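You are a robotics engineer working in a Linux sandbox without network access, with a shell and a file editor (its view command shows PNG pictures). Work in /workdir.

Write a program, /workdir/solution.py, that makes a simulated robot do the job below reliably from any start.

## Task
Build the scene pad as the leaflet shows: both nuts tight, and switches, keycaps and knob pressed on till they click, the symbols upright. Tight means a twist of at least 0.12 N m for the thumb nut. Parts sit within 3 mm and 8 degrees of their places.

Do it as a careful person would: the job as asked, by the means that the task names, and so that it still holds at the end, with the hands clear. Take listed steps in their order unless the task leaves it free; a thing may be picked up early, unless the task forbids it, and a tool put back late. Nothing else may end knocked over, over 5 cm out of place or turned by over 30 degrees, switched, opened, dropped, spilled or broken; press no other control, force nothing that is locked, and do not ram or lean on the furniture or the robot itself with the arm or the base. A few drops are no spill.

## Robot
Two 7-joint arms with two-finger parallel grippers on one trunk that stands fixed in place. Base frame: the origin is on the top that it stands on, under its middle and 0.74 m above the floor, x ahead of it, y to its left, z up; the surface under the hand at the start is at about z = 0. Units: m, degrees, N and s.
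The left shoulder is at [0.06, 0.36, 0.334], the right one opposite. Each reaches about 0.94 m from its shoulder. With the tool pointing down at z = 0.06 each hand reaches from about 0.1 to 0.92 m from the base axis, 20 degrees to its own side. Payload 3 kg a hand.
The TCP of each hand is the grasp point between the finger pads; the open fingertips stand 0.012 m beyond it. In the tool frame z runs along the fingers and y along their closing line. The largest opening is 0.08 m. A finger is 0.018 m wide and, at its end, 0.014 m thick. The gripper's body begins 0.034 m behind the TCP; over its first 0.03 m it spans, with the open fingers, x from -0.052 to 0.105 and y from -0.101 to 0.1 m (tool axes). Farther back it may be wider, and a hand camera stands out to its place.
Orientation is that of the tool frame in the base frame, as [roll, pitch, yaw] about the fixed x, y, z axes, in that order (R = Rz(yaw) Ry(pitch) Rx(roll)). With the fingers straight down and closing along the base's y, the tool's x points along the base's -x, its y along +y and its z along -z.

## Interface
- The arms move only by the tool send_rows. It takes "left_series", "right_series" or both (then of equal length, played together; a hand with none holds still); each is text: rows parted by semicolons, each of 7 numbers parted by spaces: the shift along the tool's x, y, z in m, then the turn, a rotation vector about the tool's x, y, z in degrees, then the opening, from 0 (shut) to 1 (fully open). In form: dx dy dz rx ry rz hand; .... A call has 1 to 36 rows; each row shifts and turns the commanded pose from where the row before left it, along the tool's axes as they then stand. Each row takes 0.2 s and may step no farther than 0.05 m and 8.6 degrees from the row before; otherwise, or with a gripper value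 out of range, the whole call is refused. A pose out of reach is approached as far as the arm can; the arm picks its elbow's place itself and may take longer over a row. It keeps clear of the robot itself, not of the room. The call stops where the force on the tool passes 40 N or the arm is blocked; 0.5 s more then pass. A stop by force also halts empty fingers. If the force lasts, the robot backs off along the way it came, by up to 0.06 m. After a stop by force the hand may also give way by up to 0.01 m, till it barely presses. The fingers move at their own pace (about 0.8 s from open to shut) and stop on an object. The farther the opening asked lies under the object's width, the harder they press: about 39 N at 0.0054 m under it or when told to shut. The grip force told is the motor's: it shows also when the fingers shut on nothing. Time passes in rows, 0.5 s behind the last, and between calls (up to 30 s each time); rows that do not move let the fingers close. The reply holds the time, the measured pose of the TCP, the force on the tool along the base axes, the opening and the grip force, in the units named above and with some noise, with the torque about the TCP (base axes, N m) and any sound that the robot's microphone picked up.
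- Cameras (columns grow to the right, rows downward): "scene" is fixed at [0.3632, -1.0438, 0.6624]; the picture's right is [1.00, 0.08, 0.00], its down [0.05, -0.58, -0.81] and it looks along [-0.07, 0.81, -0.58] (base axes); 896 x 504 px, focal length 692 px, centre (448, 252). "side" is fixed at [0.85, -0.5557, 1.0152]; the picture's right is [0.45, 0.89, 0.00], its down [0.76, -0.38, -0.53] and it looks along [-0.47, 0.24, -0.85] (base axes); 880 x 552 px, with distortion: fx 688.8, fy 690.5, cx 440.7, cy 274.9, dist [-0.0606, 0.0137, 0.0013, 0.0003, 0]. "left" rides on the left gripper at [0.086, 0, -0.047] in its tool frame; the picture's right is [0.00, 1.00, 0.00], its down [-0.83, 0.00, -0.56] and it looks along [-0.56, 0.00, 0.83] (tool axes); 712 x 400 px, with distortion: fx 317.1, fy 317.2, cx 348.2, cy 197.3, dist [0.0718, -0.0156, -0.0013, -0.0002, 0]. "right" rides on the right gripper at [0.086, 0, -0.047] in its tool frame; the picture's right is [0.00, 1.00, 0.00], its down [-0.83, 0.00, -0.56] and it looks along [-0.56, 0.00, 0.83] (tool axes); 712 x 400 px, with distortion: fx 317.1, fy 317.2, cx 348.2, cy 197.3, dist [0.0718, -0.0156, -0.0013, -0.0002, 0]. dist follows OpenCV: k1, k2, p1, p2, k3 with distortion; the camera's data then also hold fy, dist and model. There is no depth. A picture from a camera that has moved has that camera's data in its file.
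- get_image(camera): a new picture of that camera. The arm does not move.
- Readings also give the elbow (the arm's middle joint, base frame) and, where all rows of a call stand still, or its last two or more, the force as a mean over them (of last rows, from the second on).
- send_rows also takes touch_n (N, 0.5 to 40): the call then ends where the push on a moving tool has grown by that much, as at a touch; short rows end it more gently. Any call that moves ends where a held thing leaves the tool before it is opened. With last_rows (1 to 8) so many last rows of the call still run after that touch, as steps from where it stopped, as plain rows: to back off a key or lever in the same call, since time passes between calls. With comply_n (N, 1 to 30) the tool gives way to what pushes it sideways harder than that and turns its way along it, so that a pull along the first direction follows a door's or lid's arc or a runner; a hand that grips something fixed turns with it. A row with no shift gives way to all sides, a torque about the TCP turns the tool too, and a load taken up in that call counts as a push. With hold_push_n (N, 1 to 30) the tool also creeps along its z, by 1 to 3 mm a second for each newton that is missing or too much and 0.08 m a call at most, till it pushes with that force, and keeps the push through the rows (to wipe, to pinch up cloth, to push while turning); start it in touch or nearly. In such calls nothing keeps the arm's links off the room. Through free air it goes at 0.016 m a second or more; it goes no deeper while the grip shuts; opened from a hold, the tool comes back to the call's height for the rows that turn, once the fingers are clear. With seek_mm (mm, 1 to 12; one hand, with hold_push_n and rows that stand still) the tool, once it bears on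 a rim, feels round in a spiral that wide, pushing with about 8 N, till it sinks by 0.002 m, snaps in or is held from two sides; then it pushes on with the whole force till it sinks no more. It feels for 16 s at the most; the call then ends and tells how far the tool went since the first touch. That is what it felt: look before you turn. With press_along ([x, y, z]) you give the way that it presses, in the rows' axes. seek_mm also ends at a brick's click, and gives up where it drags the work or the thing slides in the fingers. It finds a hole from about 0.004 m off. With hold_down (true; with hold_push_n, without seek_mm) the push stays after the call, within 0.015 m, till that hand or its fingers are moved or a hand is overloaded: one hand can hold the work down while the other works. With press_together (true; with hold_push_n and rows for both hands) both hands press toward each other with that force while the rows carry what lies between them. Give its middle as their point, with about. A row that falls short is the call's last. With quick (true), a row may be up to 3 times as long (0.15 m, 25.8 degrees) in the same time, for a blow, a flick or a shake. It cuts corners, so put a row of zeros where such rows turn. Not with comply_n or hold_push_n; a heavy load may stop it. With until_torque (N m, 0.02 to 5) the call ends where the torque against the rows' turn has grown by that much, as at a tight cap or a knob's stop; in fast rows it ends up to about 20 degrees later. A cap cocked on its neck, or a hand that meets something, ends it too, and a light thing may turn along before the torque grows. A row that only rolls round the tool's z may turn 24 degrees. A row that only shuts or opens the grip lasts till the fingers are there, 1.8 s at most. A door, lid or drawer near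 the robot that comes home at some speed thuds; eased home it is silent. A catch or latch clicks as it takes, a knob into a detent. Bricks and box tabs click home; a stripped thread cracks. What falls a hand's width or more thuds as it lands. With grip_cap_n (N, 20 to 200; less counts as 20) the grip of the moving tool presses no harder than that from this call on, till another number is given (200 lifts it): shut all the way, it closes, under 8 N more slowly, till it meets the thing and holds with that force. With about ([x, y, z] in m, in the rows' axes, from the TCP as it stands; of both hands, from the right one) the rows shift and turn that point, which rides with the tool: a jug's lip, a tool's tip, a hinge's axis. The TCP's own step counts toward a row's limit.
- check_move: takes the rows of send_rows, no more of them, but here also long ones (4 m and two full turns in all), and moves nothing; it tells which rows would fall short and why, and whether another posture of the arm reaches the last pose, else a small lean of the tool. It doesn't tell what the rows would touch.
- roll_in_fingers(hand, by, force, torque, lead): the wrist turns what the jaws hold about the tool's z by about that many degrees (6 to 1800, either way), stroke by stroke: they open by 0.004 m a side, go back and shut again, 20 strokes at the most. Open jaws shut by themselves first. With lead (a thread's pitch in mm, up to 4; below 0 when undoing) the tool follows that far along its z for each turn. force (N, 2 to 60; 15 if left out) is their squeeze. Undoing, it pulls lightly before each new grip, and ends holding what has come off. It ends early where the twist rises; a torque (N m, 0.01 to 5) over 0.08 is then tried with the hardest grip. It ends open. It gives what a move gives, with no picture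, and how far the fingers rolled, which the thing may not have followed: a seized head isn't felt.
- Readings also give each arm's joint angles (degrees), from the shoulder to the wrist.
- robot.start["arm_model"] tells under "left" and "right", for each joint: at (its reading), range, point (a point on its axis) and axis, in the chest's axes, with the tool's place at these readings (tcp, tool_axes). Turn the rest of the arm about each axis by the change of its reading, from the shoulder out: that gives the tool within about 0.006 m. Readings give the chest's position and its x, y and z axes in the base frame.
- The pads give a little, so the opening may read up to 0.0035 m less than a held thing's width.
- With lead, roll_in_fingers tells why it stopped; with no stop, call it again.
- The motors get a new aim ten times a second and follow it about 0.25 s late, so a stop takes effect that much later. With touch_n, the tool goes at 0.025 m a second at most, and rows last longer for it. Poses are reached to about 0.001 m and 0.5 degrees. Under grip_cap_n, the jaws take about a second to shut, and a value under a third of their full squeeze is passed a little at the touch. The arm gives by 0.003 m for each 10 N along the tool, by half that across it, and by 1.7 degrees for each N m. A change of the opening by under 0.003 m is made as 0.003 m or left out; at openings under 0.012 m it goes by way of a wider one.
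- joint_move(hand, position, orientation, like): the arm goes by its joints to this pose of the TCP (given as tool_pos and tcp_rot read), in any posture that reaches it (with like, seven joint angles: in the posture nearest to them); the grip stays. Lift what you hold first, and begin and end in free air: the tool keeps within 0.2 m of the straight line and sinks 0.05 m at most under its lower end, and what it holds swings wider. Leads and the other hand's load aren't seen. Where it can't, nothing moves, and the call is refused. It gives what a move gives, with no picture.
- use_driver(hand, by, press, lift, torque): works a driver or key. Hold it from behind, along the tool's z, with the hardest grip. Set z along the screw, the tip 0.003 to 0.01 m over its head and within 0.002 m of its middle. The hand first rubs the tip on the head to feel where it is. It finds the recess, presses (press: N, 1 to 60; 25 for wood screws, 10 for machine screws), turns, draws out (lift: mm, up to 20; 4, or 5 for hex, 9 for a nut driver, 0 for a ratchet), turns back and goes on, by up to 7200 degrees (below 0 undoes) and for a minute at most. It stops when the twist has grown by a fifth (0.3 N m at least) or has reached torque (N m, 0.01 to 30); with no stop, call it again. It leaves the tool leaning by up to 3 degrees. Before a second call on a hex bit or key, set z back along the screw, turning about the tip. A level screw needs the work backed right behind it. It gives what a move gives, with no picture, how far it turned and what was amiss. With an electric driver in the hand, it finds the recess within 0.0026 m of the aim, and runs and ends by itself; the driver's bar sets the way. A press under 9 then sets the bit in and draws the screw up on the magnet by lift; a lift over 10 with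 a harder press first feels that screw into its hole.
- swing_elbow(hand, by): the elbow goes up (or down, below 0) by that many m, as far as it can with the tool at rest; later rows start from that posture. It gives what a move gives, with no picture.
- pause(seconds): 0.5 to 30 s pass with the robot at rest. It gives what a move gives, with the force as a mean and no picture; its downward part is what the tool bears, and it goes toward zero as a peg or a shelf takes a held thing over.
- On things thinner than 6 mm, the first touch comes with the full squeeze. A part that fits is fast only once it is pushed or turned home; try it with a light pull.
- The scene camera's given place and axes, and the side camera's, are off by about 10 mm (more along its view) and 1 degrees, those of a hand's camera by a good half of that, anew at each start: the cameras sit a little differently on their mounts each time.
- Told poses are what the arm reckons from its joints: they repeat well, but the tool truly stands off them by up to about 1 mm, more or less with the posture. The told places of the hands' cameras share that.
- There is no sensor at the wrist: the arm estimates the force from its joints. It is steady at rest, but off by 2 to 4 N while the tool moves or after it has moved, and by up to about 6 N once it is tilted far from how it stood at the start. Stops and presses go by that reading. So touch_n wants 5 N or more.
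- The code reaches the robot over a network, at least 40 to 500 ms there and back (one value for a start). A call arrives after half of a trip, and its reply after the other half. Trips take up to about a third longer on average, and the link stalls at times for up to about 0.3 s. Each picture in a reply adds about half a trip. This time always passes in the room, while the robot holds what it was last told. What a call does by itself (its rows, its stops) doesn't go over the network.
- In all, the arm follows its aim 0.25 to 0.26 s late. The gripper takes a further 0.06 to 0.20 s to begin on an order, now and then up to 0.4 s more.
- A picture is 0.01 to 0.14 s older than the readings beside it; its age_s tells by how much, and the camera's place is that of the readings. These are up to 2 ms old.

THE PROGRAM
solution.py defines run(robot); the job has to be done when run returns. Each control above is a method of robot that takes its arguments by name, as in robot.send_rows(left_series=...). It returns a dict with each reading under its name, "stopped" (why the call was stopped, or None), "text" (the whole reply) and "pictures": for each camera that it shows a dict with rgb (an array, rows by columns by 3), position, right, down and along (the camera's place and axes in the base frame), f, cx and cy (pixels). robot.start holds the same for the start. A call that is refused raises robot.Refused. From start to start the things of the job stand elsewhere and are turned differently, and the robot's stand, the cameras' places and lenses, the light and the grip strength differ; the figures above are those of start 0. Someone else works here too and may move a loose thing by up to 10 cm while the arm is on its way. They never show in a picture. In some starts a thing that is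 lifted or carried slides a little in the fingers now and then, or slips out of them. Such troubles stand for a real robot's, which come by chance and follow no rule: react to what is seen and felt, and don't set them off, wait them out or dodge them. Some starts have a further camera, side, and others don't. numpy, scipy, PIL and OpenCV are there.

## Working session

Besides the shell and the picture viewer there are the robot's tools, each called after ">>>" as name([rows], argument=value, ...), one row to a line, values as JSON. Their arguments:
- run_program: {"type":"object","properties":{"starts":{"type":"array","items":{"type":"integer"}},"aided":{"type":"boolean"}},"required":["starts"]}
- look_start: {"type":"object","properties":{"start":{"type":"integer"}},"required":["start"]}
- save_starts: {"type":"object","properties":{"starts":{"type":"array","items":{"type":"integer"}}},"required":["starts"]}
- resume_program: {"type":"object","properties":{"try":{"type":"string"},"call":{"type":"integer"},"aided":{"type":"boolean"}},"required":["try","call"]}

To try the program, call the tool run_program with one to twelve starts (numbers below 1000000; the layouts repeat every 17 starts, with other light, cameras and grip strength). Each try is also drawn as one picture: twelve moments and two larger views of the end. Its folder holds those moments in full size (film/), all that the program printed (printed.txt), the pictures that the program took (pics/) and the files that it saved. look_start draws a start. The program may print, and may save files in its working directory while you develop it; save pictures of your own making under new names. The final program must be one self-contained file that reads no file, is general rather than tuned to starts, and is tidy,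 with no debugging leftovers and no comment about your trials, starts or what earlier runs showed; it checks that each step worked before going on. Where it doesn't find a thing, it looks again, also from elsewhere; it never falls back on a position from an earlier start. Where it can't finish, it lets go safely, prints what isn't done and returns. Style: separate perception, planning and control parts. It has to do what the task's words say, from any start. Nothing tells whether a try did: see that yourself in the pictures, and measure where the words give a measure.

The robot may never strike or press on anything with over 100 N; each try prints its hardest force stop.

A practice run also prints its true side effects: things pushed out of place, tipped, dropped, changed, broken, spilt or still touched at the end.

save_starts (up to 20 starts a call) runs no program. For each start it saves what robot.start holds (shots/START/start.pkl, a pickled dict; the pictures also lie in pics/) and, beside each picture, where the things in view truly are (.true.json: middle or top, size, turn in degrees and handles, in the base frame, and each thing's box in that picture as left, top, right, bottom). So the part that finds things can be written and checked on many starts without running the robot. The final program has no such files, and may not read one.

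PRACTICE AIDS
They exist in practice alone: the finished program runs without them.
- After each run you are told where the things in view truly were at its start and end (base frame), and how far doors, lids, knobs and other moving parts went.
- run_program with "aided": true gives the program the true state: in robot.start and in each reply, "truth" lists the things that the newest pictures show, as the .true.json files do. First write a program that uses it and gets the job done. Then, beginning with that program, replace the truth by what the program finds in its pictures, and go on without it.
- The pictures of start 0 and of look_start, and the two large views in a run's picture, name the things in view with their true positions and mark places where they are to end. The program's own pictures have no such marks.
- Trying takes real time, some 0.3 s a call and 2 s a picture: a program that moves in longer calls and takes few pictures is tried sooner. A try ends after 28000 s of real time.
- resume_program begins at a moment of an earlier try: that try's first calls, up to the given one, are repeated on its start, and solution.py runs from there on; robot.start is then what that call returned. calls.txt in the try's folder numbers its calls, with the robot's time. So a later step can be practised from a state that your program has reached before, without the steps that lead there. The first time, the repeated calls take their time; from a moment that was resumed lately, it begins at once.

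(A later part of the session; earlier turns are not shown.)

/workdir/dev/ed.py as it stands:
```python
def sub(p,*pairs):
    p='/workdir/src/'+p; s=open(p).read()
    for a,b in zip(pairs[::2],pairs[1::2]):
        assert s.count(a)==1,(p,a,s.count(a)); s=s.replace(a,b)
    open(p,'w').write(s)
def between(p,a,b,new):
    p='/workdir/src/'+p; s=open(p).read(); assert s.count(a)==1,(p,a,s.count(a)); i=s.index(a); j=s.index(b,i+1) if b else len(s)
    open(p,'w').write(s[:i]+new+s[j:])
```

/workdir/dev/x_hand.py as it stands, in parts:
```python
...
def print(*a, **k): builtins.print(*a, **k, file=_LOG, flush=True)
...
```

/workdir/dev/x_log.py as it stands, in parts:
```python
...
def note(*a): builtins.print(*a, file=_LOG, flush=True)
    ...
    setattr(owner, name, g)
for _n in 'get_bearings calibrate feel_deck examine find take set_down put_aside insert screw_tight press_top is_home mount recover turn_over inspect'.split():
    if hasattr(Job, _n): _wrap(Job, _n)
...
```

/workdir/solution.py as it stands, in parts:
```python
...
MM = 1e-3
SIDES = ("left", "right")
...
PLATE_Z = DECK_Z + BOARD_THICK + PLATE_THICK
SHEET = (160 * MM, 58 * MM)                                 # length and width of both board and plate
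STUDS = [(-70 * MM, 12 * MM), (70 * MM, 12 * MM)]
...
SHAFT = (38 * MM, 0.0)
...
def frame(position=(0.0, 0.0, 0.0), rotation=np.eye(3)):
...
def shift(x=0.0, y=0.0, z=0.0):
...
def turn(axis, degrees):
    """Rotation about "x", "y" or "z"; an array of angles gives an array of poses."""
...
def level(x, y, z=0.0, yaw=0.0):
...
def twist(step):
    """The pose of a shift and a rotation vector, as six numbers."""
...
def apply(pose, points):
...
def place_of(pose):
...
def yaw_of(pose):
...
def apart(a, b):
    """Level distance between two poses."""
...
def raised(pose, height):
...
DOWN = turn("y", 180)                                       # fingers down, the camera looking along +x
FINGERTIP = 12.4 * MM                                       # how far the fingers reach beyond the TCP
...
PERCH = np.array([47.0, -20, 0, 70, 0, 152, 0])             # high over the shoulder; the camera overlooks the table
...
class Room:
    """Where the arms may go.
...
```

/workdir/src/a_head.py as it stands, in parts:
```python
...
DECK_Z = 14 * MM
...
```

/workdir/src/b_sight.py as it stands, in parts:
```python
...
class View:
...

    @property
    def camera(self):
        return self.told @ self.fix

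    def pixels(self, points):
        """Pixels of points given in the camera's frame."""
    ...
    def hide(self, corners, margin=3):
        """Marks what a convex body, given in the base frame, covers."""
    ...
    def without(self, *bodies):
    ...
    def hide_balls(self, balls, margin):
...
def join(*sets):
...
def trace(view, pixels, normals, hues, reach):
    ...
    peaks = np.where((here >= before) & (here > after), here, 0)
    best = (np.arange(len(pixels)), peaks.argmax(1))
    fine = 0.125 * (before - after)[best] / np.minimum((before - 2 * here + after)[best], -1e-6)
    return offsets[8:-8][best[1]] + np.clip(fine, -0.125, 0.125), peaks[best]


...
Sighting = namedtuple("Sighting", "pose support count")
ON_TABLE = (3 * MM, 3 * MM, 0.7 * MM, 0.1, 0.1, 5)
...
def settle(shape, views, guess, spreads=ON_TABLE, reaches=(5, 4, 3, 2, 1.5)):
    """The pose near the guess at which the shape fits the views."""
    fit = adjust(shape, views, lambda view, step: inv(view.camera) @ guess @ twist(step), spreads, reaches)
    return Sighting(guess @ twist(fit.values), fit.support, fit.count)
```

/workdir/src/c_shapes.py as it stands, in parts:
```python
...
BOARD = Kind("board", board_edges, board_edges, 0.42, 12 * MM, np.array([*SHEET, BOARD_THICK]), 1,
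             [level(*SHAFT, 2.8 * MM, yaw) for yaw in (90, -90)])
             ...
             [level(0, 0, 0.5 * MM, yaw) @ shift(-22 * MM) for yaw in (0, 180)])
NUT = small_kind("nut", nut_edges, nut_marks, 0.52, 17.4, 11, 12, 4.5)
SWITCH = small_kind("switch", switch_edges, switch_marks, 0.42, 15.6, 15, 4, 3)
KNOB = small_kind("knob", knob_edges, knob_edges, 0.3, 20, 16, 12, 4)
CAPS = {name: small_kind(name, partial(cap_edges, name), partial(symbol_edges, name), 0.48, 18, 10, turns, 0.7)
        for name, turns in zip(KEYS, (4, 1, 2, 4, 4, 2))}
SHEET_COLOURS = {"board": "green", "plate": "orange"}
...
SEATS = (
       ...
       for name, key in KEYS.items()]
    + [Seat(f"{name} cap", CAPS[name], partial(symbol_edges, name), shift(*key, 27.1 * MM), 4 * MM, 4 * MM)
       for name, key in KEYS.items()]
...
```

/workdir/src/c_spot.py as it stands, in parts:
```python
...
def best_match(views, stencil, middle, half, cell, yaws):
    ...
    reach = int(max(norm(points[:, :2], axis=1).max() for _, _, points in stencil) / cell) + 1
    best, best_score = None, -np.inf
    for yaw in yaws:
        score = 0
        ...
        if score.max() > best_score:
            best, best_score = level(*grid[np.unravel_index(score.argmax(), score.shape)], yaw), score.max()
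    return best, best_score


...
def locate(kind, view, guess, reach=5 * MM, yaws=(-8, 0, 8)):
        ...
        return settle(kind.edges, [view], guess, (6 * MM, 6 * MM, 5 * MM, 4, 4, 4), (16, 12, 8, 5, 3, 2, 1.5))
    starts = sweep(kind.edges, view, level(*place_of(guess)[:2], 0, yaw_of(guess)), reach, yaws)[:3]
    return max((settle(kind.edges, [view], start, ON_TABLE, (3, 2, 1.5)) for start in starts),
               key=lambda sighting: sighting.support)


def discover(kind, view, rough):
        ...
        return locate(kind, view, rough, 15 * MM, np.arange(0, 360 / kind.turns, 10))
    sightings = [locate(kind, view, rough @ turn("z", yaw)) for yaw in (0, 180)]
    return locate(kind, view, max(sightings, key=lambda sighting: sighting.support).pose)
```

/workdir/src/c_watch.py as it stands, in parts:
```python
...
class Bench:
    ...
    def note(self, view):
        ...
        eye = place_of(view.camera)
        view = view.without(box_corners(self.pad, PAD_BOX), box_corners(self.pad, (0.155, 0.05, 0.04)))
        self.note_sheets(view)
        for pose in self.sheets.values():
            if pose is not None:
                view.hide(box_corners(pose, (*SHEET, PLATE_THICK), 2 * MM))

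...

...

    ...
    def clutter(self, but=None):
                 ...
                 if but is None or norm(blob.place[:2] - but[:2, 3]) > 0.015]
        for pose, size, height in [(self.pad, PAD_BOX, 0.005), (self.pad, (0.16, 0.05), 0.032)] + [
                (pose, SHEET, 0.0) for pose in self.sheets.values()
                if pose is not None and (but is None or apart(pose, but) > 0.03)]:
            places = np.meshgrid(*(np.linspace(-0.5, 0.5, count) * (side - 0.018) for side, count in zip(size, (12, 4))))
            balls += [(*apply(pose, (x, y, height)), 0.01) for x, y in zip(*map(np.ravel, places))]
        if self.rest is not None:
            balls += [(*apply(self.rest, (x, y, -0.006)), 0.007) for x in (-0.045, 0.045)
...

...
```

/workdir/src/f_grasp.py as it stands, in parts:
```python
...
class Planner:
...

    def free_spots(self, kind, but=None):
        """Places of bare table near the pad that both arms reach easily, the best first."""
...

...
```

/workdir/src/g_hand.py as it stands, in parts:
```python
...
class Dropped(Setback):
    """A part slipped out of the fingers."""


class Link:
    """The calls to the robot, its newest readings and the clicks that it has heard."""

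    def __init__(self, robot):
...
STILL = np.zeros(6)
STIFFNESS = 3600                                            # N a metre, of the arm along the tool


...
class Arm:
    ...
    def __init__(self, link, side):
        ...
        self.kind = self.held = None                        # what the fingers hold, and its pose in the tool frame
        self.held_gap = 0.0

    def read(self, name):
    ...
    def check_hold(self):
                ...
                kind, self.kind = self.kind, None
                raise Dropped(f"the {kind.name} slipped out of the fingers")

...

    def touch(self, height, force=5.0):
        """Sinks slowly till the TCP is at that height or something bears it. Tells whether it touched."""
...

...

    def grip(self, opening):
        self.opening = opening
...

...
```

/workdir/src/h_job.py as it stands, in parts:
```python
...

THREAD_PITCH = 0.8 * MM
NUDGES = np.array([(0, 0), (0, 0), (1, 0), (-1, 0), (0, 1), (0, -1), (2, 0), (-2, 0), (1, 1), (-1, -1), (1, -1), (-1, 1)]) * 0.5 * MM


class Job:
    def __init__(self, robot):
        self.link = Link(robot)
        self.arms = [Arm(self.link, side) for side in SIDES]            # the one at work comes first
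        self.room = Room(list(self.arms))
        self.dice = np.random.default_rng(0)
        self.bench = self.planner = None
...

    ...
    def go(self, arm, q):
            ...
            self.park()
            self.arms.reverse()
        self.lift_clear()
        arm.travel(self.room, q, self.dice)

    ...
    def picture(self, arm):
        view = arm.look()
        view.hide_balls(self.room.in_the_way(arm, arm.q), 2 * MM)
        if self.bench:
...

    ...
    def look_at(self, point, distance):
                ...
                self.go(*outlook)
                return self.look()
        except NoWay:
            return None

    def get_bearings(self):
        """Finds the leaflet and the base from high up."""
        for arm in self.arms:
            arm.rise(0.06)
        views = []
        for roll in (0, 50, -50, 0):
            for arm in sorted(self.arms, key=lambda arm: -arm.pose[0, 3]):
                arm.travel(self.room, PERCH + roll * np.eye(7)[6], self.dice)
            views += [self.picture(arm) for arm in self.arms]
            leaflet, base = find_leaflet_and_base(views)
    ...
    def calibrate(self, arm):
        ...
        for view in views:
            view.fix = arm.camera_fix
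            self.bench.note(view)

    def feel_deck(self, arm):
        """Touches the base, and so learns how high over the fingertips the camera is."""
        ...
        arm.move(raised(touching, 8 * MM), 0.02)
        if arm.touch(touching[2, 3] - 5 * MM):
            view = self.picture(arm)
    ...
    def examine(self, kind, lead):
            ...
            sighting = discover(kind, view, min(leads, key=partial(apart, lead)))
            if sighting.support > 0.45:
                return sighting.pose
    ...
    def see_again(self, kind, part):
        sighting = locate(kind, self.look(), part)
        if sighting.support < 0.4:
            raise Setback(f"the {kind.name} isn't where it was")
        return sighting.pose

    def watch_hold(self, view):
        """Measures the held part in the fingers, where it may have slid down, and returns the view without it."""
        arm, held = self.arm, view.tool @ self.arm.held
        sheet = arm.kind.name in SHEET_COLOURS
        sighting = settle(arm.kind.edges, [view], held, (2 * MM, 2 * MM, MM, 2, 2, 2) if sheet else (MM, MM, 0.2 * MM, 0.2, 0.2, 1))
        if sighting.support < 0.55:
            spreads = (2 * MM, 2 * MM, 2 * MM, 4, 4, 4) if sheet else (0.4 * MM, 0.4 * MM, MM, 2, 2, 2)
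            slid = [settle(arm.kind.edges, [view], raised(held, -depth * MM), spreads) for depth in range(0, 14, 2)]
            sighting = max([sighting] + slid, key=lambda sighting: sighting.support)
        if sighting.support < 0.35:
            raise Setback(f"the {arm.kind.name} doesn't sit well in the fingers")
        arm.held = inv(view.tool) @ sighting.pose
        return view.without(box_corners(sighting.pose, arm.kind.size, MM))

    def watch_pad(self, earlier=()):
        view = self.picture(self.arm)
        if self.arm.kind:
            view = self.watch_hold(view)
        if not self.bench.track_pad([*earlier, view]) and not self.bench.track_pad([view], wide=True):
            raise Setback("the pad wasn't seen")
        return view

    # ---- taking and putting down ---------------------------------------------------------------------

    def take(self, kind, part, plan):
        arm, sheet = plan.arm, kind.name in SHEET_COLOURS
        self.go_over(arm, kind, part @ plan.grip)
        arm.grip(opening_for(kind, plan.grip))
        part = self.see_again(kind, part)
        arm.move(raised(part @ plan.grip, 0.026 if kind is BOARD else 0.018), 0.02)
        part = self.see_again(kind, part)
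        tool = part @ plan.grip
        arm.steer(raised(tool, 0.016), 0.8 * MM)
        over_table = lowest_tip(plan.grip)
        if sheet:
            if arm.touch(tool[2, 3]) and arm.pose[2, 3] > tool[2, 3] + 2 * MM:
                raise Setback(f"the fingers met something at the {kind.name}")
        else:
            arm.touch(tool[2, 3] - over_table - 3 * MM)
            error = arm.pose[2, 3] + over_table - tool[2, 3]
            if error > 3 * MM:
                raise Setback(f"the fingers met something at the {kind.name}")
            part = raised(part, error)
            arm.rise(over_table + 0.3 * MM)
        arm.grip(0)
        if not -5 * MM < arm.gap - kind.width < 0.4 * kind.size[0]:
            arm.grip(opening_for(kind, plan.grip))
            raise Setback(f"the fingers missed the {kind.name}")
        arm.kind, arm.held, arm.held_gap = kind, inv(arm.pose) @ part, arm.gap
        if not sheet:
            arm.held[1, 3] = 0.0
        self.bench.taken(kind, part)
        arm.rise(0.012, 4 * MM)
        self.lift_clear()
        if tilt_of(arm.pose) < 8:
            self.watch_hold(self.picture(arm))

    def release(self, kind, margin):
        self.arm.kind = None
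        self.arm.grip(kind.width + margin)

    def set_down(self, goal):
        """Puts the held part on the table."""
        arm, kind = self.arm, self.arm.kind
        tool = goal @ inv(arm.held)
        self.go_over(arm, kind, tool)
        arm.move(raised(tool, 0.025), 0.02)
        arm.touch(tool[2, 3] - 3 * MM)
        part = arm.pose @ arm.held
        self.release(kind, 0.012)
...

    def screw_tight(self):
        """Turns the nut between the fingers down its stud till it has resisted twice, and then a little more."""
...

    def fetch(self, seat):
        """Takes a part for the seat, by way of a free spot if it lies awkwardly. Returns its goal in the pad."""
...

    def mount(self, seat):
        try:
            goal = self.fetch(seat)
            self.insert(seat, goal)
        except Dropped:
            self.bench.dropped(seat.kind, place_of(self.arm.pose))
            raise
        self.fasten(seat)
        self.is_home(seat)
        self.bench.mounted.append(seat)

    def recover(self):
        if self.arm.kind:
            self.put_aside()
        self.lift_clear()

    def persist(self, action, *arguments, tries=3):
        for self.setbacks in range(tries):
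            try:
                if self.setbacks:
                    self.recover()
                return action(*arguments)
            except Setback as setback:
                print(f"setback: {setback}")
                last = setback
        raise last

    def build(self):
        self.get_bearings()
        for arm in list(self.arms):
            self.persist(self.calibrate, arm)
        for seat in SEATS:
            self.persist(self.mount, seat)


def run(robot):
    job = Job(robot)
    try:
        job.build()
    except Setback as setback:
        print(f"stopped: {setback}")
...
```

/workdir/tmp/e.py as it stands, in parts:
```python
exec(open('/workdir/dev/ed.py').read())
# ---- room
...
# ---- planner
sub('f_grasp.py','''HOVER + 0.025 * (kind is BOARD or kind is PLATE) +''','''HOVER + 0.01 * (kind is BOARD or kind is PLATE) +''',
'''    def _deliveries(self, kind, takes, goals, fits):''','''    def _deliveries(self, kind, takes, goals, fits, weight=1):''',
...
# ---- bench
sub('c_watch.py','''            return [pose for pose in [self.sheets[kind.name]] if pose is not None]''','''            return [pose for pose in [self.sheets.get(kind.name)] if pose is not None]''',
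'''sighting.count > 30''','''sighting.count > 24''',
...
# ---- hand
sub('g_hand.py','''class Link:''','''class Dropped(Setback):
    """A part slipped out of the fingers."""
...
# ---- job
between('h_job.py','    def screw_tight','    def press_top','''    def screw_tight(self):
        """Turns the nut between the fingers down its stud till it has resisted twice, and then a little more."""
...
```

```bash
cd /workdir; python - <<'E'
exec(open('dev/ed.py').read())
sub('c_shapes.py','nut_marks, 0.52,','nut_marks, 0.52,','switch_marks, 0.42,','switch_marks, 0.48,','knob_edges, knob_edges, 0.3,','knob_edges, knob_edges, 0.34,',
 'partial(symbol_edges, name), 0.48,','partial(symbol_edges, name), 0.55,')
sub('c_spot.py','''    starts = sweep(kind.edges, view, level(*place_of(guess)[:2], 0, yaw_of(guess)), reach, yaws)[:3]
    return max((settle(kind.edges, [view], start, ON_TABLE, (3, 2, 1.5)) for start in starts),
               key=lambda sighting: sighting.support)
''','''    starts = sweep(kind.edges, view, level(*place_of(guess)[:2], 0, yaw_of(guess)), reach, yaws)[:3]
    sighting = best(settle(kind.edges, [view], start, ON_TABLE, (3, 2, 1.5)) for start in starts)
    marks = settle(kind.marks, [view], sighting.pose, ON_TABLE, (2, 1.5))
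    return sighting._replace(support=min(sighting.support, marks.support))
''','''    sightings = [locate(kind, view, rough @ turn("z", yaw)) for yaw in (0, 180)]
    return locate(kind, view, max(sightings, key=lambda sighting: sighting.support).pose)
''','''    starts = [raised(rough, height) @ turn("z", yaw) for yaw in (0, 180) for height in (0, 0.016)]
    return locate(kind, view, best(locate(kind, view, start) for start in starts).pose)
''','''    best, best_score = None, -np.inf
''','''    winner, best_score = None, -np.inf
''','''            best, best_score = level(''','''            winner, best_score = level(''','    return best, best_score','    return winner, best_score')
sub('b_sight.py','''    return Sighting(guess @ twist(fit.values), fit.support, fit.count)
''','''    return Sighting(guess @ twist(fit.values), fit.support, fit.count)


def best(sightings):
    return max(sightings, key=lambda sighting: sighting.support)
''','''    best = (np.arange(len(pixels)), peaks.argmax(1))
    fine = 0.125 * (before - after)[best] / np.minimum((before - 2 * here + after)[best], -1e-6)
    return offsets[8:-8][best[1]] + np.clip(fine, -0.125, 0.125), peaks[best]
''','''    top = (np.arange(len(pixels)), peaks.argmax(1))
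    fine = 0.125 * (before - after)[top] / np.minimum((before - 2 * here + after)[top], -1e-6)
    return offsets[8:-8][top[1]] + np.clip(fine, -0.125, 0.125), peaks[top]
''')
sub('c_watch.py','''        view = view.without(box_corners(self.pad, PAD_BOX), box_corners(self.pad, (0.155, 0.05, 0.04)))
        self.note_sheets(view)
''','''        self.note_sheets(view)
        view = view.without(box_corners(self.pad, PAD_BOX), box_corners(self.pad, (0.155, 0.05, 0.04)))
''','''        for pose, size, height in [(self.pad, PAD_BOX, 0.005), (self.pad, (0.16, 0.05), 0.032)] + [
                (pose, SHEET, 0.0) for pose in self.sheets.values()
                if pose is not None and (but is None or apart(pose, but) > 0.03)]:
            places = np.meshgrid(*(np.linspace(-0.5, 0.5, count) * (side - 0.018) for side, count in zip(size, (12, 4))))
            balls += [(*apply(pose, (x, y, height)), 0.01) for x, y in zip(*map(np.ravel, places))]
''','''        balls += [(*apply(self.pad, (*pin, 0.031)), 0.006) for pin in STUDS + [SHAFT] * bool(self.mounted)]
        balls += [(*apply(self.pad @ seat.pose, (0, 0, seat.kind.size[2] - 0.007)), 0.0105) for seat in self.mounted[2:]]
        slabs = [(self.pad, PAD_BOX, 0.003)] + [(self.pad, SHEET, PLATE_Z - 0.01)] * (len(self.mounted) >= 2)
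        slabs += [(pose, SHEET, 0.0) for pose in self.sheets.values()
                  if pose is not None and (but is None or apart(pose, but) > 0.03)]
        for pose, size, height in slabs:
            places = np.meshgrid(*(np.linspace(-0.5, 0.5, count) * (side - 0.018) for side, count in zip(size, (12, 4))))
            balls += [(*apply(pose, (x, y, height)), 0.01) for x, y in zip(*map(np.ravel, places))]
''')
sub('f_grasp.py','''    def free_spots(self''','''    def at_seat(self, arms, seat):
        """The easiest way to take hold of a part that stands in its seat."""
        self.room.clutter = None
        grips = [seat.kind.grips[0] @ turn("z", yaw) @ TIPS_TO_TOOL for yaw in (0, 180)]
        plans = [Plan(self._reach(arm, seat.kind, self.bench.pad @ seat.pose @ grip) + 12 * rank, arm, grip, seat.pose)
                 for (rank, arm), grip in itertools.product(enumerate(arms), grips)]
        return min(plans, key=lambda plan: plan.cost)

    def free_spots(self''')
sub('g_hand.py','''    """A part slipped out of the fingers."""
''','''    """A part slipped out of the fingers."""

    def __init__(self, kind, place):
        super().__init__(f"the {kind.name} slipped out of the fingers")
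        self.kind, self.place = kind, place
''','''raise Dropped(f"the {kind.name} slipped out of the fingers")''','''raise Dropped(kind, place_of(self.pose))''',
'''STIFFNESS = 3600                                            # N a metre, of the arm along the tool
''','''STIFFNESS = np.array([6500, 6500, 3300])                    # N a metre, of the arm with the tool pointing down
''','''        self.held_gap = 0.0
''','''        self.held_gap, self.held_well = 0.0, True
        self.idle_force = np.zeros(3)
''','''    @property
    def push(self):
        return self.read("force")[2]

''','')
between('g_hand.py','    def touch(self','    def grip(self','''    def touch(self, height):
        """Sinks slowly till the TCP is at that height or something bears it, and tells whether something does.

        The force is only an estimate, so a touch counts when the next try gets no farther.
        """
        start, self.idle_force = self.aim, self.read("force")
        for _ in range(8):
            before = self.pose[2, 3]
            ran = self.play(steps_between(self.aim, raised(self.aim, min(0.0, height - before)), 1.2 * MM) + [STILL], touch_n=5)
            if ran and self.pose[2, 3] < height + 1.5 * MM:
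                return False
            borne = raised(start, self.pose[2, 3] - start[2, 3])
            if ran:
                self.move(borne)
            self.aim = borne
            if before - self.pose[2, 3] < 0.5 * MM:
                break
        return True

    def press(self, force, depth):
        """After a touch, pushes down till it clicks or the force or the depth is reached, and lets up again.

        The hand gives way to the side as it goes, since the arm's spring would otherwise push aslant.
        """
        start, top, clicks = self.aim, self.pose[2, 3], self.link.clicks
        for _ in range(30):
            excess = self.read("force") - self.idle_force - (0, 0, force)
            if excess[2] > -1.5 or top - self.pose[2, 3] > depth or self.link.clicks > clicks:
                break
            step = np.clip(excess / STIFFNESS, np.array([-0.7, -0.7, -1.3]) * MM, np.array([0.7, 0.7, -0.5]) * MM)
            if not self.play(steps_between(self.aim, frame(step) @ self.aim, 2 * MM) + [STILL] * 2):
                break
        self.move(raised(start, self.pose[2, 3] - start[2, 3]), 4 * MM)

''')

# ---- job
sub('h_job.py','''NUDGES = np.array([(0, 0), (0, 0), (1, 0), (-1, 0), (0, 1), (0, -1), (2, 0), (-2, 0), (1, 1), (-1, -1), (1, -1), (-1, 1)]) * 0.5 * MM
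''','''NUDGES = 0.5 * MM * np.array([(0, 0), (1, 0), (-1, 0), (0, 1), (0, -1), (2, 0), (-2, 0), (1, 1), (-1, -1), (1, -1), (-1, 1),
                              (3, 0), (-3, 0), (2, 1), (-2, -1), (2, -1), (-2, 1)])
''','''        self.arms = [Arm(self.link, side) for side in SIDES]            # the one at work comes first
        self.room = Room(list(self.arms))
''','''        self.room = Room([Arm(self.link, side) for side in SIDES])
        self.arm = self.room.arms[0]                        # the one at work; the other waits on its perch
        self.calibrated = []
''','''    @property
    def arm(self):
        return self.arms[0]
''','''    @property
    def arms(self):
        """The arms that can be used, the one at work first; only that one while it holds something."""
        return [self.arm] if self.arm.kind else sorted(self.calibrated, key=lambda arm: arm is not self.arm)
''','''            self.arms.reverse()
''','''            self.arm = arm
''','''        view = arm.look()
        view.hide_balls(''','''        """A view with the held part, the robot and the leaflet marked as hiding the rest."""
        view = arm.look()
        if arm.kind:
            self.watch_hold(view)
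            view.hide(box_corners(view.tool @ arm.held, arm.kind.size, MM))
        view.hide_balls(''','''        for arm in self.arms:
            arm.rise(0.06)
''','''        for arm in self.room.arms:
            arm.rise(0.06)
''','sorted(self.arms, key=lambda arm: -arm.pose[0, 3])','sorted(self.room.arms, key=lambda arm: -arm.pose[0, 3])',
'[self.picture(arm) for arm in self.arms]','[self.picture(arm) for arm in self.room.arms]',
'''        for arm in self.arms:
            arm.travel(self.room, PERCH, self.dice)
''','''        for arm in self.room.arms:
            arm.travel(self.room, PERCH, self.dice)
''','''            view.fix = arm.camera_fix
            self.bench.note(view)
''','''            view.fix = arm.camera_fix
            self.bench.note(view)
        self.calibrated.append(arm)
''','arm.touch(touching[2, 3] - 5 * MM)','arm.touch(touching[2, 3] - 6 * MM)',
'if sighting.support > 0.45:','if sighting.support > kind.sure:',
'''        if sighting.support < 0.4:
            raise Setback(f"the {kind.name} isn't where''','''        if sighting.support < 0.85 * kind.sure:
            raise Setback(f"the {kind.name} isn't where''')
between('h_job.py','    def watch_hold(','    # ---- taking and','''    def watch_hold(self, view):
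        """Measures the held part in the fingers, where it may have slid down."""
        arm, kind, held = self.arm, self.arm.kind, view.tool @ self.arm.held
        sheet = kind.name in SHEET_COLOURS
        sighting = settle(kind.marks, [view], held, (2 * MM, 2 * MM, MM, 2, 2, 2) if sheet else (MM, MM, 0.2 * MM, 0.2, 0.2, 1))
        if sighting.support < kind.sure + 0.13:
            spreads = (2 * MM, 2 * MM, 2 * MM, 4, 4, 4) if sheet else (0.4 * MM, 0.4 * MM, MM, 2, 2, 2)
            slid = best(settle(kind.marks, [view], raised(held, -depth * MM), spreads) for depth in range(-4, 14, 2))
            if slid.support > sighting.support + (0 if sheet else 0.15):
                sighting = slid
        arm.held_well = sighting.support > 0.85 * kind.sure
        if arm.held_well:
            arm.held = inv(view.tool) @ sighting.pose

    def watch_pad(self, earlier=()):
        """Measures the held part and the pad in a new view, which is returned."""
        view = self.picture(self.arm)
        if not self.arm.held_well:
            raise Setback(f"the {self.arm.kind.name} doesn't sit well in the fingers")
        if not self.bench.track_pad([*earlier, view]) and not self.bench.track_pad([view], wide=True):
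            self.find_pad()
            raise Setback("the pad wasn't where it had been")
        return view

    def find_pad(self):
        for distance in (0.22, 0.36):
            view = self.look_at(place_of(self.bench.pad), distance)
            if view and (self.bench.track_pad([view]) or self.bench.track_pad([view], wide=True)):
                return
        raise Setback("the pad wasn't found")

    def left_in_seat(self, seat):
        """The pose of a small part that an earlier try has left standing in the seat, or None."""
        view = self.look_at(place_of(self.bench.pad @ seat.pose), 0.15)
        if view and self.bench.track_pad([view]):
            sighting = best(settle(shape, [view], raised(self.bench.pad @ seat.pose, height), (MM, MM, 2 * MM, 3, 3, 4))
                            for shape in (seat.edges, seat.kind.marks) for height in np.arange(0, seat.entry + 2 * MM, 2 * MM))
            if sighting.support > seat.kind.sure + 0.1:
                return sighting.pose

''')
between('h_job.py','    def take(self','    def release(','''    def take(self, kind, part, plan):
        arm, sheet = plan.arm, kind.name in SHEET_COLOURS
        self.go_over(arm, kind, part @ plan.grip)
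        arm.grip(opening_for(kind, plan.grip))
        part = self.see_again(kind, part)
        arm.move(raised(part @ plan.grip, 0.026 if kind is BOARD else 0.018), 0.02)
        part = self.see_again(kind, part)
        tool = part @ plan.grip
        arm.steer(raised(tool, 0.016), 0.8 * MM)
        over_table = lowest_tip(plan.grip)
        arm.touch(tool[2, 3] - (0 if sheet else over_table + 4 * MM))
        error = arm.pose[2, 3] - tool[2, 3] + (0 if sheet else over_table)
        if error > 3 * MM:
            raise Setback(f"the fingers met something at the {kind.name}")
        if not sheet:                                       # the table that was felt gives the part's true height
            part = raised(part, error)
            arm.rise(over_table + 0.3 * MM)
        self.close_on(kind, part)
        self.bench.taken(kind, part)
        arm.rise(0.012, 4 * MM)
        self.lift_clear()
        self.picture(arm)

    def close_on(self, kind, part):
        arm, opening = self.arm, self.arm.opening
        arm.grip(0)
        if not -5 * MM < arm.gap - kind.width < 0.4 * kind.size[0]:
            arm.grip(opening)
            raise Setback(f"the fingers missed the {kind.name}")
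        arm.kind, arm.held, arm.held_gap = kind, inv(arm.pose) @ part, arm.gap
        if kind.name not in SHEET_COLOURS:
            arm.held[1, 3] = 0.0

    def retake(self, seat, part):
        """Takes hold of a part that stands in its seat, which also sets it straight."""
        plan = self.planner.at_seat(self.arms, seat)
        part = self.bench.pad @ level(*apply(inv(self.bench.pad), place_of(part)))
        self.go_over(plan.arm, seat.kind, part @ plan.grip)
        self.arm.grip(seat.kind.width + ROW_MARGIN)
        self.arm.steer(raised(part @ plan.grip, 0.014), 0.5 * MM)
        self.arm.touch((part @ plan.grip)[2, 3])
        self.close_on(seat.kind, part)

''')
sub('h_job.py','''        arm.move(raised(tool, 0.025), 0.02)
        arm.touch(tool[2, 3] - 3 * MM)
''','''        self.look()
        if not fingers_clear(tool, opening_for(kind), self.bench.clutter()):
            raise Setback("the free spot is taken")
        tool = goal @ inv(arm.held)
        arm.move(raised(tool, 0.025), 0.02)
        arm.touch(tool[2, 3] - 4 * MM)
''','''THREAD_PITCH = 0.8 * MM
''','''THREAD_PITCH = 0.8 * MM
ROW_MARGIN = 5.5 * MM                                       # how far the fingers can open between the rows of keys
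''')
between('h_job.py','    def screw_tight(self','    def fetch(self','''    def over_home(self, seat):
        """How far the held part is over its place."""
        return (inv(self.bench.pad @ seat.pose) @ self.arm.pose @ self.arm.held)[2, 3]

    def screw_tight(self, seat):
        """Turns the held nut down its stud till it has resisted twice, and then a little more."""
        arm, stops = self.arm, 0
        slid = arm.held[2, 3] - FINGERTIP - NUT.grips[0][2, 3]
        if slid > 1.5 * MM:
            self.release(NUT, ROW_MARGIN)
            arm.rise(-slid, 2 * MM)
            arm.held[2, 3] -= slid
        arm.kind = None
        while stops < 2:
            if self.over_home(seat) < -2.5 * MM:
                raise Setback(f"the {seat.label} doesn't get tight")
            reason = arm.screw(600, THREAD_PITCH, 0.2)
            if reason and "twist" not in reason:
                raise Setback(f"the {seat.label} can't be turned: {reason}")
            stops += bool(reason)
        if self.over_home(seat) > 2.5 * MM:
            arm.screw(-720, -THREAD_PITCH, 0.3)
            raise Setback(f"the {seat.label} jammed on its way down")
        arm.screw(90, THREAD_PITCH, 0.3)

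    def press_top(self, seat, height):
        """Presses with the shut fingers on a part that stands that far over its place."""
        arm = self.arm
        top = self.bench.pad @ seat.pose @ shift(z=seat.kind.size[2] + height)
        top = top @ turn("z", round(yaw_of(inv(top) @ arm.pose @ DOWN) / 180) * 180) @ TIPS_TO_TOOL
        arm.rise(top[2, 3] + 0.01 - arm.pose[2, 3], 5 * MM)
        arm.grip(0)
        arm.steer(raised(top, 0.007), 0.5 * MM)
        arm.touch(top[2, 3] - height - 2 * MM)
        arm.press(37, 0.012)

    def fasten(self, seat, clicks):
        """Makes the part, which the fingers hold in its seat, fast; the fingers let go of it in any case."""
        arm, kind, height = self.arm, seat.kind, self.over_home(seat)
        try:
            if kind.name in SHEET_COLOURS:
                arm.press(9, 0.02)
                if self.over_home(seat) > 1.8 * MM:
                    raise Setback(f"the {seat.label} doesn't lie flat")
            elif kind is NUT:
                self.screw_tight(seat)
            elif kind is not SWITCH and self.link.clicks == clicks:
                arm.press(24, height + MM)
        finally:
            self.release(kind, 0.012 if kind.name in SHEET_COLOURS else ROW_MARGIN)
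        if kind.name not in SHEET_COLOURS and kind is not NUT:
            if self.link.clicks == clicks:
                self.press_top(seat, height)
            if self.link.clicks == clicks:
                raise Setback(f"the {seat.label} didn't click")

''')
between('h_job.py','    def mount(self',None,'''    def mount(self, seat):
        kind = seat.kind
        part = self.left_in_seat(seat) if self.setbacks and kind.name not in SHEET_COLOURS else None
        if part is None:
            goal = self.fetch(seat)
        else:
            self.retake(seat, part)
            goal = seat.pose
        clicks = self.link.clicks
        if part is None or kind is not NUT or self.over_home(seat) > seat.entered:
            self.insert(seat, goal)
        self.fasten(seat, clicks)
        self.bench.mounted.append(seat)

    # ---- the whole -----------------------------------------------------------------------------------

    def recover(self):
        if self.arm.kind:
            self.put_aside()
        self.lift_clear()

    def persist(self, action, *arguments, tries=7):
        """Tries again after each setback, with empty fingers; raises the last one if nothing helps."""
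        for self.setbacks in range(tries):
            try:
                if self.setbacks:
                    self.recover()
                return action(*arguments)
            except Setback as setback:
                print(f"Setback: {setback}.")
                if isinstance(setback, Dropped):
                    self.bench.dropped(setback.kind, setback.place)
                if self.setbacks == tries - 1:
                    raise

    def build(self):
        self.get_bearings()
        for arm in self.room.arms:
            with suppress(Setback):
                self.persist(self.calibrate, arm, tries=3)
        if not self.calibrated:
            raise Setback("no camera could be calibrated")
        for seat in SEATS:
            self.persist(self.mount, seat)

    def finish(self):
        """Puts down what is still held, takes the hands away and tells what isn't done."""
        if self.bench:
            with suppress(Setback):
                self.persist(self.recover, tries=3)
            with suppress(Setback):
                self.persist(self.park, tries=3)
        missing = [seat.label for seat in SEATS if not self.bench or seat not in self.bench.mounted]
        print(f"Not done: {', '.join(missing)}." if missing else "The scene pad is built.")


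def run(robot):
    job = Job(robot)
    try:
        job.build()
    except Setback as setback:
        print(f"Giving up: {setback}.")
    job.finish()
''')
E
sed -i "s/screw_tight press_top is_home mount/screw_tight press_top fasten retake left_in_seat find_pad mount/" dev/x_log.py
cat > dev/q1.py <<'E'

def _build(self):
    self.get_bearings()
    for arm in self.room.arms:
        self.persist(self.calibrate, arm, tries=3)
    for seat in SEATS:
        if seat.label in ('board','plate','record switch','minus switch','record cap','minus cap','knob'):
            try: self.persist(self.mount, seat, tries=3)
            except Setback:
                if seat.label in ('board','plate'): raise
Job.build = _build
E
python build.py show.py x_log.py q1.py; python -m pyflakes solution.py 2>/dev/null | head; grep -n "def insert" -A32 src/h_job.py
```

```text
2102 lines
284:    def insert(self, seat, goal):
285-        """Lowers the held part into its seat as far as it goes lightly."""
286-        arm, sheet = self.arm, seat.kind.name in SHEET_COLOURS
287-
288-        def over_seat(height):
289-            return raised(self.bench.pad @ goal @ inv(arm.held), height)
290-
291-        self.go_over(arm, seat.kind, over_seat(0))
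292-        if sheet:                                           # step aside, since the sheet hides the pad
293-            arm.move(frame(-0.08 * self.bench.pad[:3, 1] * np.sign(self.bench.pad[:3, 1] @ arm.aim[:3, 0] + 0.5)) @ arm.aim, 0.02)
294-        overview = self.watch_pad()
295-        arm.move(hovering(seat.kind, over_seat(0)), 0.02)
296-        arm.move(over_seat(seat.entry + 0.015), 0.02)
297-        arm.move(over_seat(seat.entry + 3 * MM), 4 * MM)
298-        drift = np.zeros(3)
299-        for nudge in NUDGES:
300-            for _ in range(2):
301-                self.watch_pad([overview] if sheet else [])
302-                target, before = frame(-drift) @ over_seat(seat.entry + 3 * MM) @ shift(*nudge), arm.aim
303-                arm.steer(target, lever=0.1 if sheet else 0.01)
304-                if norm(place_of(arm.aim) - place_of(before)) < 1.5 * MM:
305-                    break
306-            home, start = over_seat(0)[2, 3], arm.pose
307-            arm.touch(home - 1 * MM)
308-            if arm.pose[2, 3] - home < seat.entered:
309-                return
310-            drift = np.clip(tips_of(arm.pose) - tips_of(start), -0.5 * MM, 0.5 * MM) * [1, 1, 0]
311-            arm.rise(start[2, 3] - arm.pose[2, 3], 4 * MM)
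312-        raise Setback(f"the {seat.label} didn't go in")
313-
314-    def over_home(self, seat):
315-        """How far the held part is over its place."""
316-        return (inv(self.bench.pad @ seat.pose) @ self.arm.pose @ self.arm.held)[2, 3]
```

```bash
cd /workdir; python - <<'E'
exec(open('dev/ed.py').read())
sub('g_hand.py','''        self.idle_force = np.zeros(3)
''','''        self.idle_force = np.zeros(3)
        self.table_z = 0.0                                  # as the fingertips last felt it
''')
sub('h_job.py','''        return (inv(self.bench.pad @ seat.pose) @ self.arm.pose @ self.arm.held)[2, 3]
''','''        return (self.arm.pose @ self.arm.held)[2, 3] - self.arm.table_z - seat.pose[2, 3]
''','''            home, start = over_seat(0)[2, 3], arm.pose
            arm.touch(home - 1 * MM)
            if arm.pose[2, 3] - home < seat.entered:
''','''            start = arm.pose
            arm.touch(start[2, 3] - self.over_home(seat) - MM)
            if self.over_home(seat) < seat.entered:
''','''            part = raised(part, error)
''','''            part = raised(part, error)
            arm.table_z = part[2, 3]
''','''        top = self.bench.pad @ seat.pose @ shift(z=seat.kind.size[2] + height)
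''','''        top = self.bench.pad @ seat.pose
        top[2, 3] = arm.table_z + seat.pose[2, 3] + height + seat.kind.size[2]
''','if self.over_home(seat) > 1.8 * MM:','if self.over_home(seat) > 2.2 * MM:',
'''        if arm.touch(touching[2, 3] - 6 * MM):
''','''        if arm.touch(touching[2, 3] - 6 * MM):
            arm.table_z = tips_of(arm.pose)[2] - DECK_Z
''')
sub('c_shapes.py','shift(*key, 27.1 * MM), 4 * MM, 4 * MM)','shift(*key, 27.1 * MM), 4 * MM, 2.9 * MM)')
E
cat >> dev/x_log.py <<'E'
_insert = Job.insert
def _inserted(self, seat, goal):
    _insert(self, seat, goal)
    arm = self.arm; view = self.picture(arm); pad = self.bench.pad
    self.bench.track_pad([view])
    note('  ENTERED', seat.label, arm.side, view.number, 'over %.2f' % (self.over_home(seat) * 1e3), 'table %.2f' % (arm.table_z * 1e3), 'seat-held in tool', np.round(1e3 * (place_of(inv(view.tool) @ self.bench.pad @ goal) - place_of(arm.held)), 2), 'pad z %.2f' % (self.bench.pad[2, 3] * 1e3))
    self.bench.pad = pad
Job.insert = _inserted
E
python build.py show.py x_log.py q1.py
```

```text
2114 lines
```

>>> run_program(starts=[0,4,7,16])

```text
start 0: the program ran to its end; ended at 752 s after 483 calls; force stops 0; side effects: none; picture: runs/032_start0/film.png
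truly, at the start (base frame, m): scene pad board middle [0.399, -0.084, 0.012], turned -39.0 degrees; switch plate middle [0.204, 0.007, 0.015], turned -23.0 degrees; thumb nut middle [0.428, -0.256, 0.006], turned 136.0 degrees; thumb nut middle [0.505, -0.188, 0.006], turned 92.0 degrees; key switch middle [0.317, -0.329, 0.008], turned -54.0 degrees; key switch middle [0.395, -0.42, 0.008], turned 49.0 degrees; key switch middle [0.464, -0.313, 0.008], turned 138.0 degrees; key switch middle [0.433, -0.211, 0.008], turned -68.0 degrees; key switch middle [0.258, -0.416, 0.008], turned 111.0 degrees; key switch middle [0.223, -0.282, 0.008], turned 42.0 degrees; record keycap middle [0.217, -0.465, 0.005], turned -7.0 degrees; play keycap middle [0.55, -0.365, 0.005], turned 21.0 degrees; pause keycap middle [0.492, -0.407, 0.005], turned -6.0 degrees; stop keycap middle [0.399, -0.285, 0.005], turned 77.0 degrees; plus keycap middle [0.347, -0.402, 0.005], turned 143.0 degrees; minus keycap middle [0.555, -0.211, 0.005], turned 10.0 degrees
truly, at the end (base frame, m): scene pad board middle [0.301, -0.194, 0.024], turned -45.0 degrees; switch plate middle [0.301, -0.194, 0.018], turned -45.0 degrees; thumb nut middle [0.428, -0.256, 0.006], turned 136.0 degrees; thumb nut middle [0.505, -0.188, 0.006], turned 92.0 degrees; key switch middle [0.293, -0.211, 0.023], turned 45.0 degrees; key switch middle [0.395, -0.42, 0.008], turned 49.0 degrees; key switch middle [0.464, -0.313, 0.008], turned 138.0 degrees; key switch middle [0.433, -0.211, 0.008], turned -68.0 degrees; key switch middle [0.258, -0.416, 0.008], turned 111.0 degrees; key switch middle [0.283, -0.152, 0.023], turned 135.0 degrees; record keycap middle [0.283, -0.152, 0.033], turned 134.0 degrees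; play keycap middle [0.55, -0.365, 0.005], turned 21.0 degrees; pause keycap middle [0.492, -0.407, 0.005], turned -6.0 degrees; stop keycap middle [0.399, -0.285, 0.005], turned 77.0 degrees; plus keycap middle [0.347, -0.402, 0.005], turned 143.0 degrees; minus keycap middle [0.293, -0.211, 0.033], turned 135.0 degrees
Setback: the minus isn't where it was.
Not done: left nut, right nut, play switch, pause switch, stop switch, plus switch, play cap, pause cap, stop cap, plus cap.

start 4: the program ran to its end; ended at 809 s after 523 calls; force stops 0; side effects: none; picture: runs/032_start4/film.png
truly, at the start (base frame, m): scene pad board middle [0.292, 0.008, 0.022], turned -99.0 degrees; switch plate middle [0.382, -0.007, 0.015], turned -99.0 degrees; thumb nut middle [0.193, -0.426, 0.006], turned -6.0 degrees; thumb nut middle [0.431, -0.505, 0.006], turned 161.0 degrees; key switch middle [0.347, -0.313, 0.008], turned 127.0 degrees; key switch middle [0.32, -0.452, 0.008], turned 169.0 degrees; key switch middle [0.366, -0.275, 0.008], turned -6.0 degrees; key switch middle [0.292, -0.412, 0.008], turned 111.0 degrees; key switch middle [0.427, -0.449, 0.008], turned -61.0 degrees; key switch middle [0.122, -0.575, 0.008], turned -152.0 degrees; record keycap middle [0.239, -0.386, 0.005], turned -61.0 degrees; play keycap middle [0.377, -0.475, 0.005], turned -75.0 degrees; pause keycap middle [0.395, -0.167, 0.005], turned -96.0 degrees; stop keycap middle [0.369, -0.382, 0.005], turned -124.0 degrees; plus keycap middle [0.157, -0.202, 0.005], turned -101.0 degrees; minus keycap middle [0.293, -0.53, 0.005], turned 35.0 degrees
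truly, at the end (base frame, m): scene pad board middle [0.275, -0.25, 0.024], turned -90.0 degrees; switch plate middle [0.275, -0.25, 0.018], turned -90.0 degrees; thumb nut middle [0.193, -0.426, 0.006], turned -6.0 degrees; thumb nut middle [0.431, -0.505, 0.006], turned 161.0 degrees; key switch middle [0.292, -0.208, 0.023], turned 90.0 degrees; key switch middle [0.32, -0.452, 0.008], turned 169.0 degrees; key switch middle [0.366, -0.275, 0.008], turned -6.0 degrees; key switch middle [0.292, -0.412, 0.008], turned 111.0 degrees; key switch middle [0.257, -0.256, 0.023], turned -90.0 degrees; key switch middle [0.122, -0.575, 0.008], turned -152.0 degrees; record keycap middle [0.292, -0.208, 0.033], turned 0.0 degrees; play keycap middle [0.377, -0.475, 0.005], turned -75.0 degrees; pause keycap middle [0.395, -0.167, 0.005], turned -96.0 degrees; stop keycap middle [0.369, -0.382, 0.005], turned -124.0 degrees; plus keycap middle [0.157, -0.202, 0.005], turned -101.0 degrees; minus keycap middle [0.257, -0.256, 0.033], turned 90.0 degrees
Setback: the knob isn't where it was.
Not done: left nut, right nut, play switch, pause switch, stop switch, plus switch, play cap, pause cap, stop cap, plus cap.

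start 7: the program ran to its end; ended at 1108 s after 743 calls; force stops 0; side effects: none; picture: runs/032_start7/film.png
truly, at the start (base frame, m): scene pad board middle [0.155, 0.129, 0.012], turned -154.0 degrees; switch plate middle [0.394, 0.084, 0.015], turned -85.0 degrees; thumb nut middle [0.377, -0.43, 0.006], turned -163.0 degrees; thumb nut middle [0.119, -0.198, 0.006], turned 72.0 degrees; key switch middle [0.195, -0.161, 0.008], turned 14.0 degrees; key switch middle [0.29, -0.012, 0.008], turned -17.0 degrees; key switch middle [0.071, -0.181, 0.008], turned 39.0 degrees; key switch middle [0.282, -0.398, 0.008], turned 129.0 degrees; key switch middle [0.513, -0.462, 0.008], turned 39.0 degrees; key switch middle [0.294, -0.337, 0.008], turned -99.0 degrees; record keycap middle [0.314, -0.298, 0.005], turned 176.0 degrees; play keycap middle [0.197, -0.214, 0.005], turned 79.0 degrees; pause keycap middle [0.128, -0.251, 0.005], turned -96.0 degrees; stop keycap middle [0.388, -0.195, 0.005], turned -29.0 degrees; plus keycap middle [0.256, -0.287, 0.005], turned 24.0 degrees; minus keycap middle [0.452, -0.176, 0.005], turned 18.0 degrees
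truly, at the end (base frame, m): scene pad board middle [0.185, 0.068, 0.012], turned 91.0 degrees; switch plate middle [0.394, 0.084, 0.015], turned -85.0 degrees; thumb nut middle [0.377, -0.43, 0.006], turned -163.0 degrees; thumb nut middle [0.119, -0.198, 0.006], turned 72.0 degrees; key switch middle [0.195, -0.161, 0.008], turned 14.0 degrees; key switch middle [0.29, -0.012, 0.008], turned -17.0 degrees; key switch middle [0.071, -0.181, 0.008], turned 39.0 degrees; key switch middle [0.282, -0.398, 0.008], turned 129.0 degrees; key switch middle [0.513, -0.462, 0.008], turned 39.0 degrees; key switch middle [0.294, -0.337, 0.008], turned -99.0 degrees; record keycap middle [0.314, -0.298, 0.005], turned 176.0 degrees; play keycap middle [0.197, -0.214, 0.005], turned 79.0 degrees; pause keycap middle [0.128, -0.251, 0.005], turned -96.0 degrees; stop keycap middle [0.388, -0.195, 0.005], turned -29.0 degrees; plus keycap middle [0.256, -0.287, 0.005], turned 24.0 degrees; minus keycap middle [0.452, -0.176, 0.005], turned 18.0 degrees
Setback: the views of the left camera don't agree.
Setback: the views of the left camera don't agree.
Setback: the views of the right camera don't agree.
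Setback: the views of the right camera don't agree.
Setback: the board didn't go in.
Setback: the board didn't go in.
Setback: the board didn't go in.
Giving up: the board didn't go in.
Not done: board, plate, left nut, right nut, record switch, play switch, pause switch, stop switch, plus switch, minus switch, record cap, play cap, pause cap, stop cap, plus cap, minus cap, knob.

start 16: the program ran to its end; ended at 674 s after 452 calls; force stops 0; side effects: none; picture: runs/032_start16/film.png
truly, at the start (base frame, m): scene pad board middle [0.35, -0.05, 0.012], turned -91.0 degrees; switch plate middle [0.23, -0.019, 0.015], turned -109.0 degrees; thumb nut middle [0.096, -0.162, 0.006], turned 121.0 degrees; thumb nut middle [0.094, -0.215, 0.006], turned -49.0 degrees; key switch middle [0.352, -0.352, 0.008], turned 42.0 degrees; key switch middle [0.23, -0.383, 0.008], turned -173.0 degrees; key switch middle [0.151, -0.22, 0.008], turned -169.0 degrees; key switch middle [0.346, -0.264, 0.008], turned 170.0 degrees; key switch middle [0.185, -0.226, 0.008], turned -85.0 degrees; record keycap middle [0.144, -0.265, 0.005], turned -50.0 degrees; play keycap middle [0.368, -0.471, 0.005], turned 19.0 degrees; pause keycap middle [0.443, -0.259, 0.005], turned 15.0 degrees; stop keycap middle [0.203, -0.349, 0.005], turned 10.0 degrees; plus keycap middle [0.217, -0.571, 0.005], turned 12.0 degrees; minus keycap middle [0.448, -0.163, 0.005], turned 128.0 degrees; volume knob middle [0.417, -0.532, 0.008], turned -13.0 degrees
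truly, at the end (base frame, m): scene pad board middle [0.276, -0.249, 0.024], turned -90.0 degrees; switch plate middle [0.275, -0.249, 0.018], turned -90.0 degrees; thumb nut middle [0.096, -0.162, 0.006], turned 121.0 degrees; thumb nut middle [0.094, -0.215, 0.006], turned -49.0 degrees; key switch middle [0.352, -0.352, 0.008], turned 42.0 degrees; key switch middle [0.23, -0.383, 0.008], turned -173.0 degrees; key switch middle [0.268, -0.504, 0.008], turned -152.0 degrees; key switch middle [0.151, -0.22, 0.008], turned -169.0 degrees; key switch middle [0.293, -0.207, 0.023], turned 180.0 degrees; key switch middle [0.258, -0.255, 0.023], turned 0.0 degrees; record keycap middle [0.144, -0.265, 0.005], turned -50.0 degrees; play keycap middle [0.368, -0.471, 0.005], turned 19.0 degrees; pause keycap middle [0.443, -0.259, 0.005], turned 15.0 degrees; stop keycap middle [0.203, -0.349, 0.005], turned 10.0 degrees; plus keycap middle [0.217, -0.571, 0.005], turned 12.0 degrees; minus keycap middle [0.258, -0.255, 0.033], turned -90.0 degrees
Setback: the left hand was stopped on its way.
Setback: the left hand was stopped on its way.
Setback: the left hand was stopped on its way.
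Setback: the knob isn't where it was.
Setback: the knob isn't where it was.
Not done: left nut, right nut, play switch, pause switch, stop switch, plus switch, record cap, play cap, pause cap, stop cap, plus cap.
```

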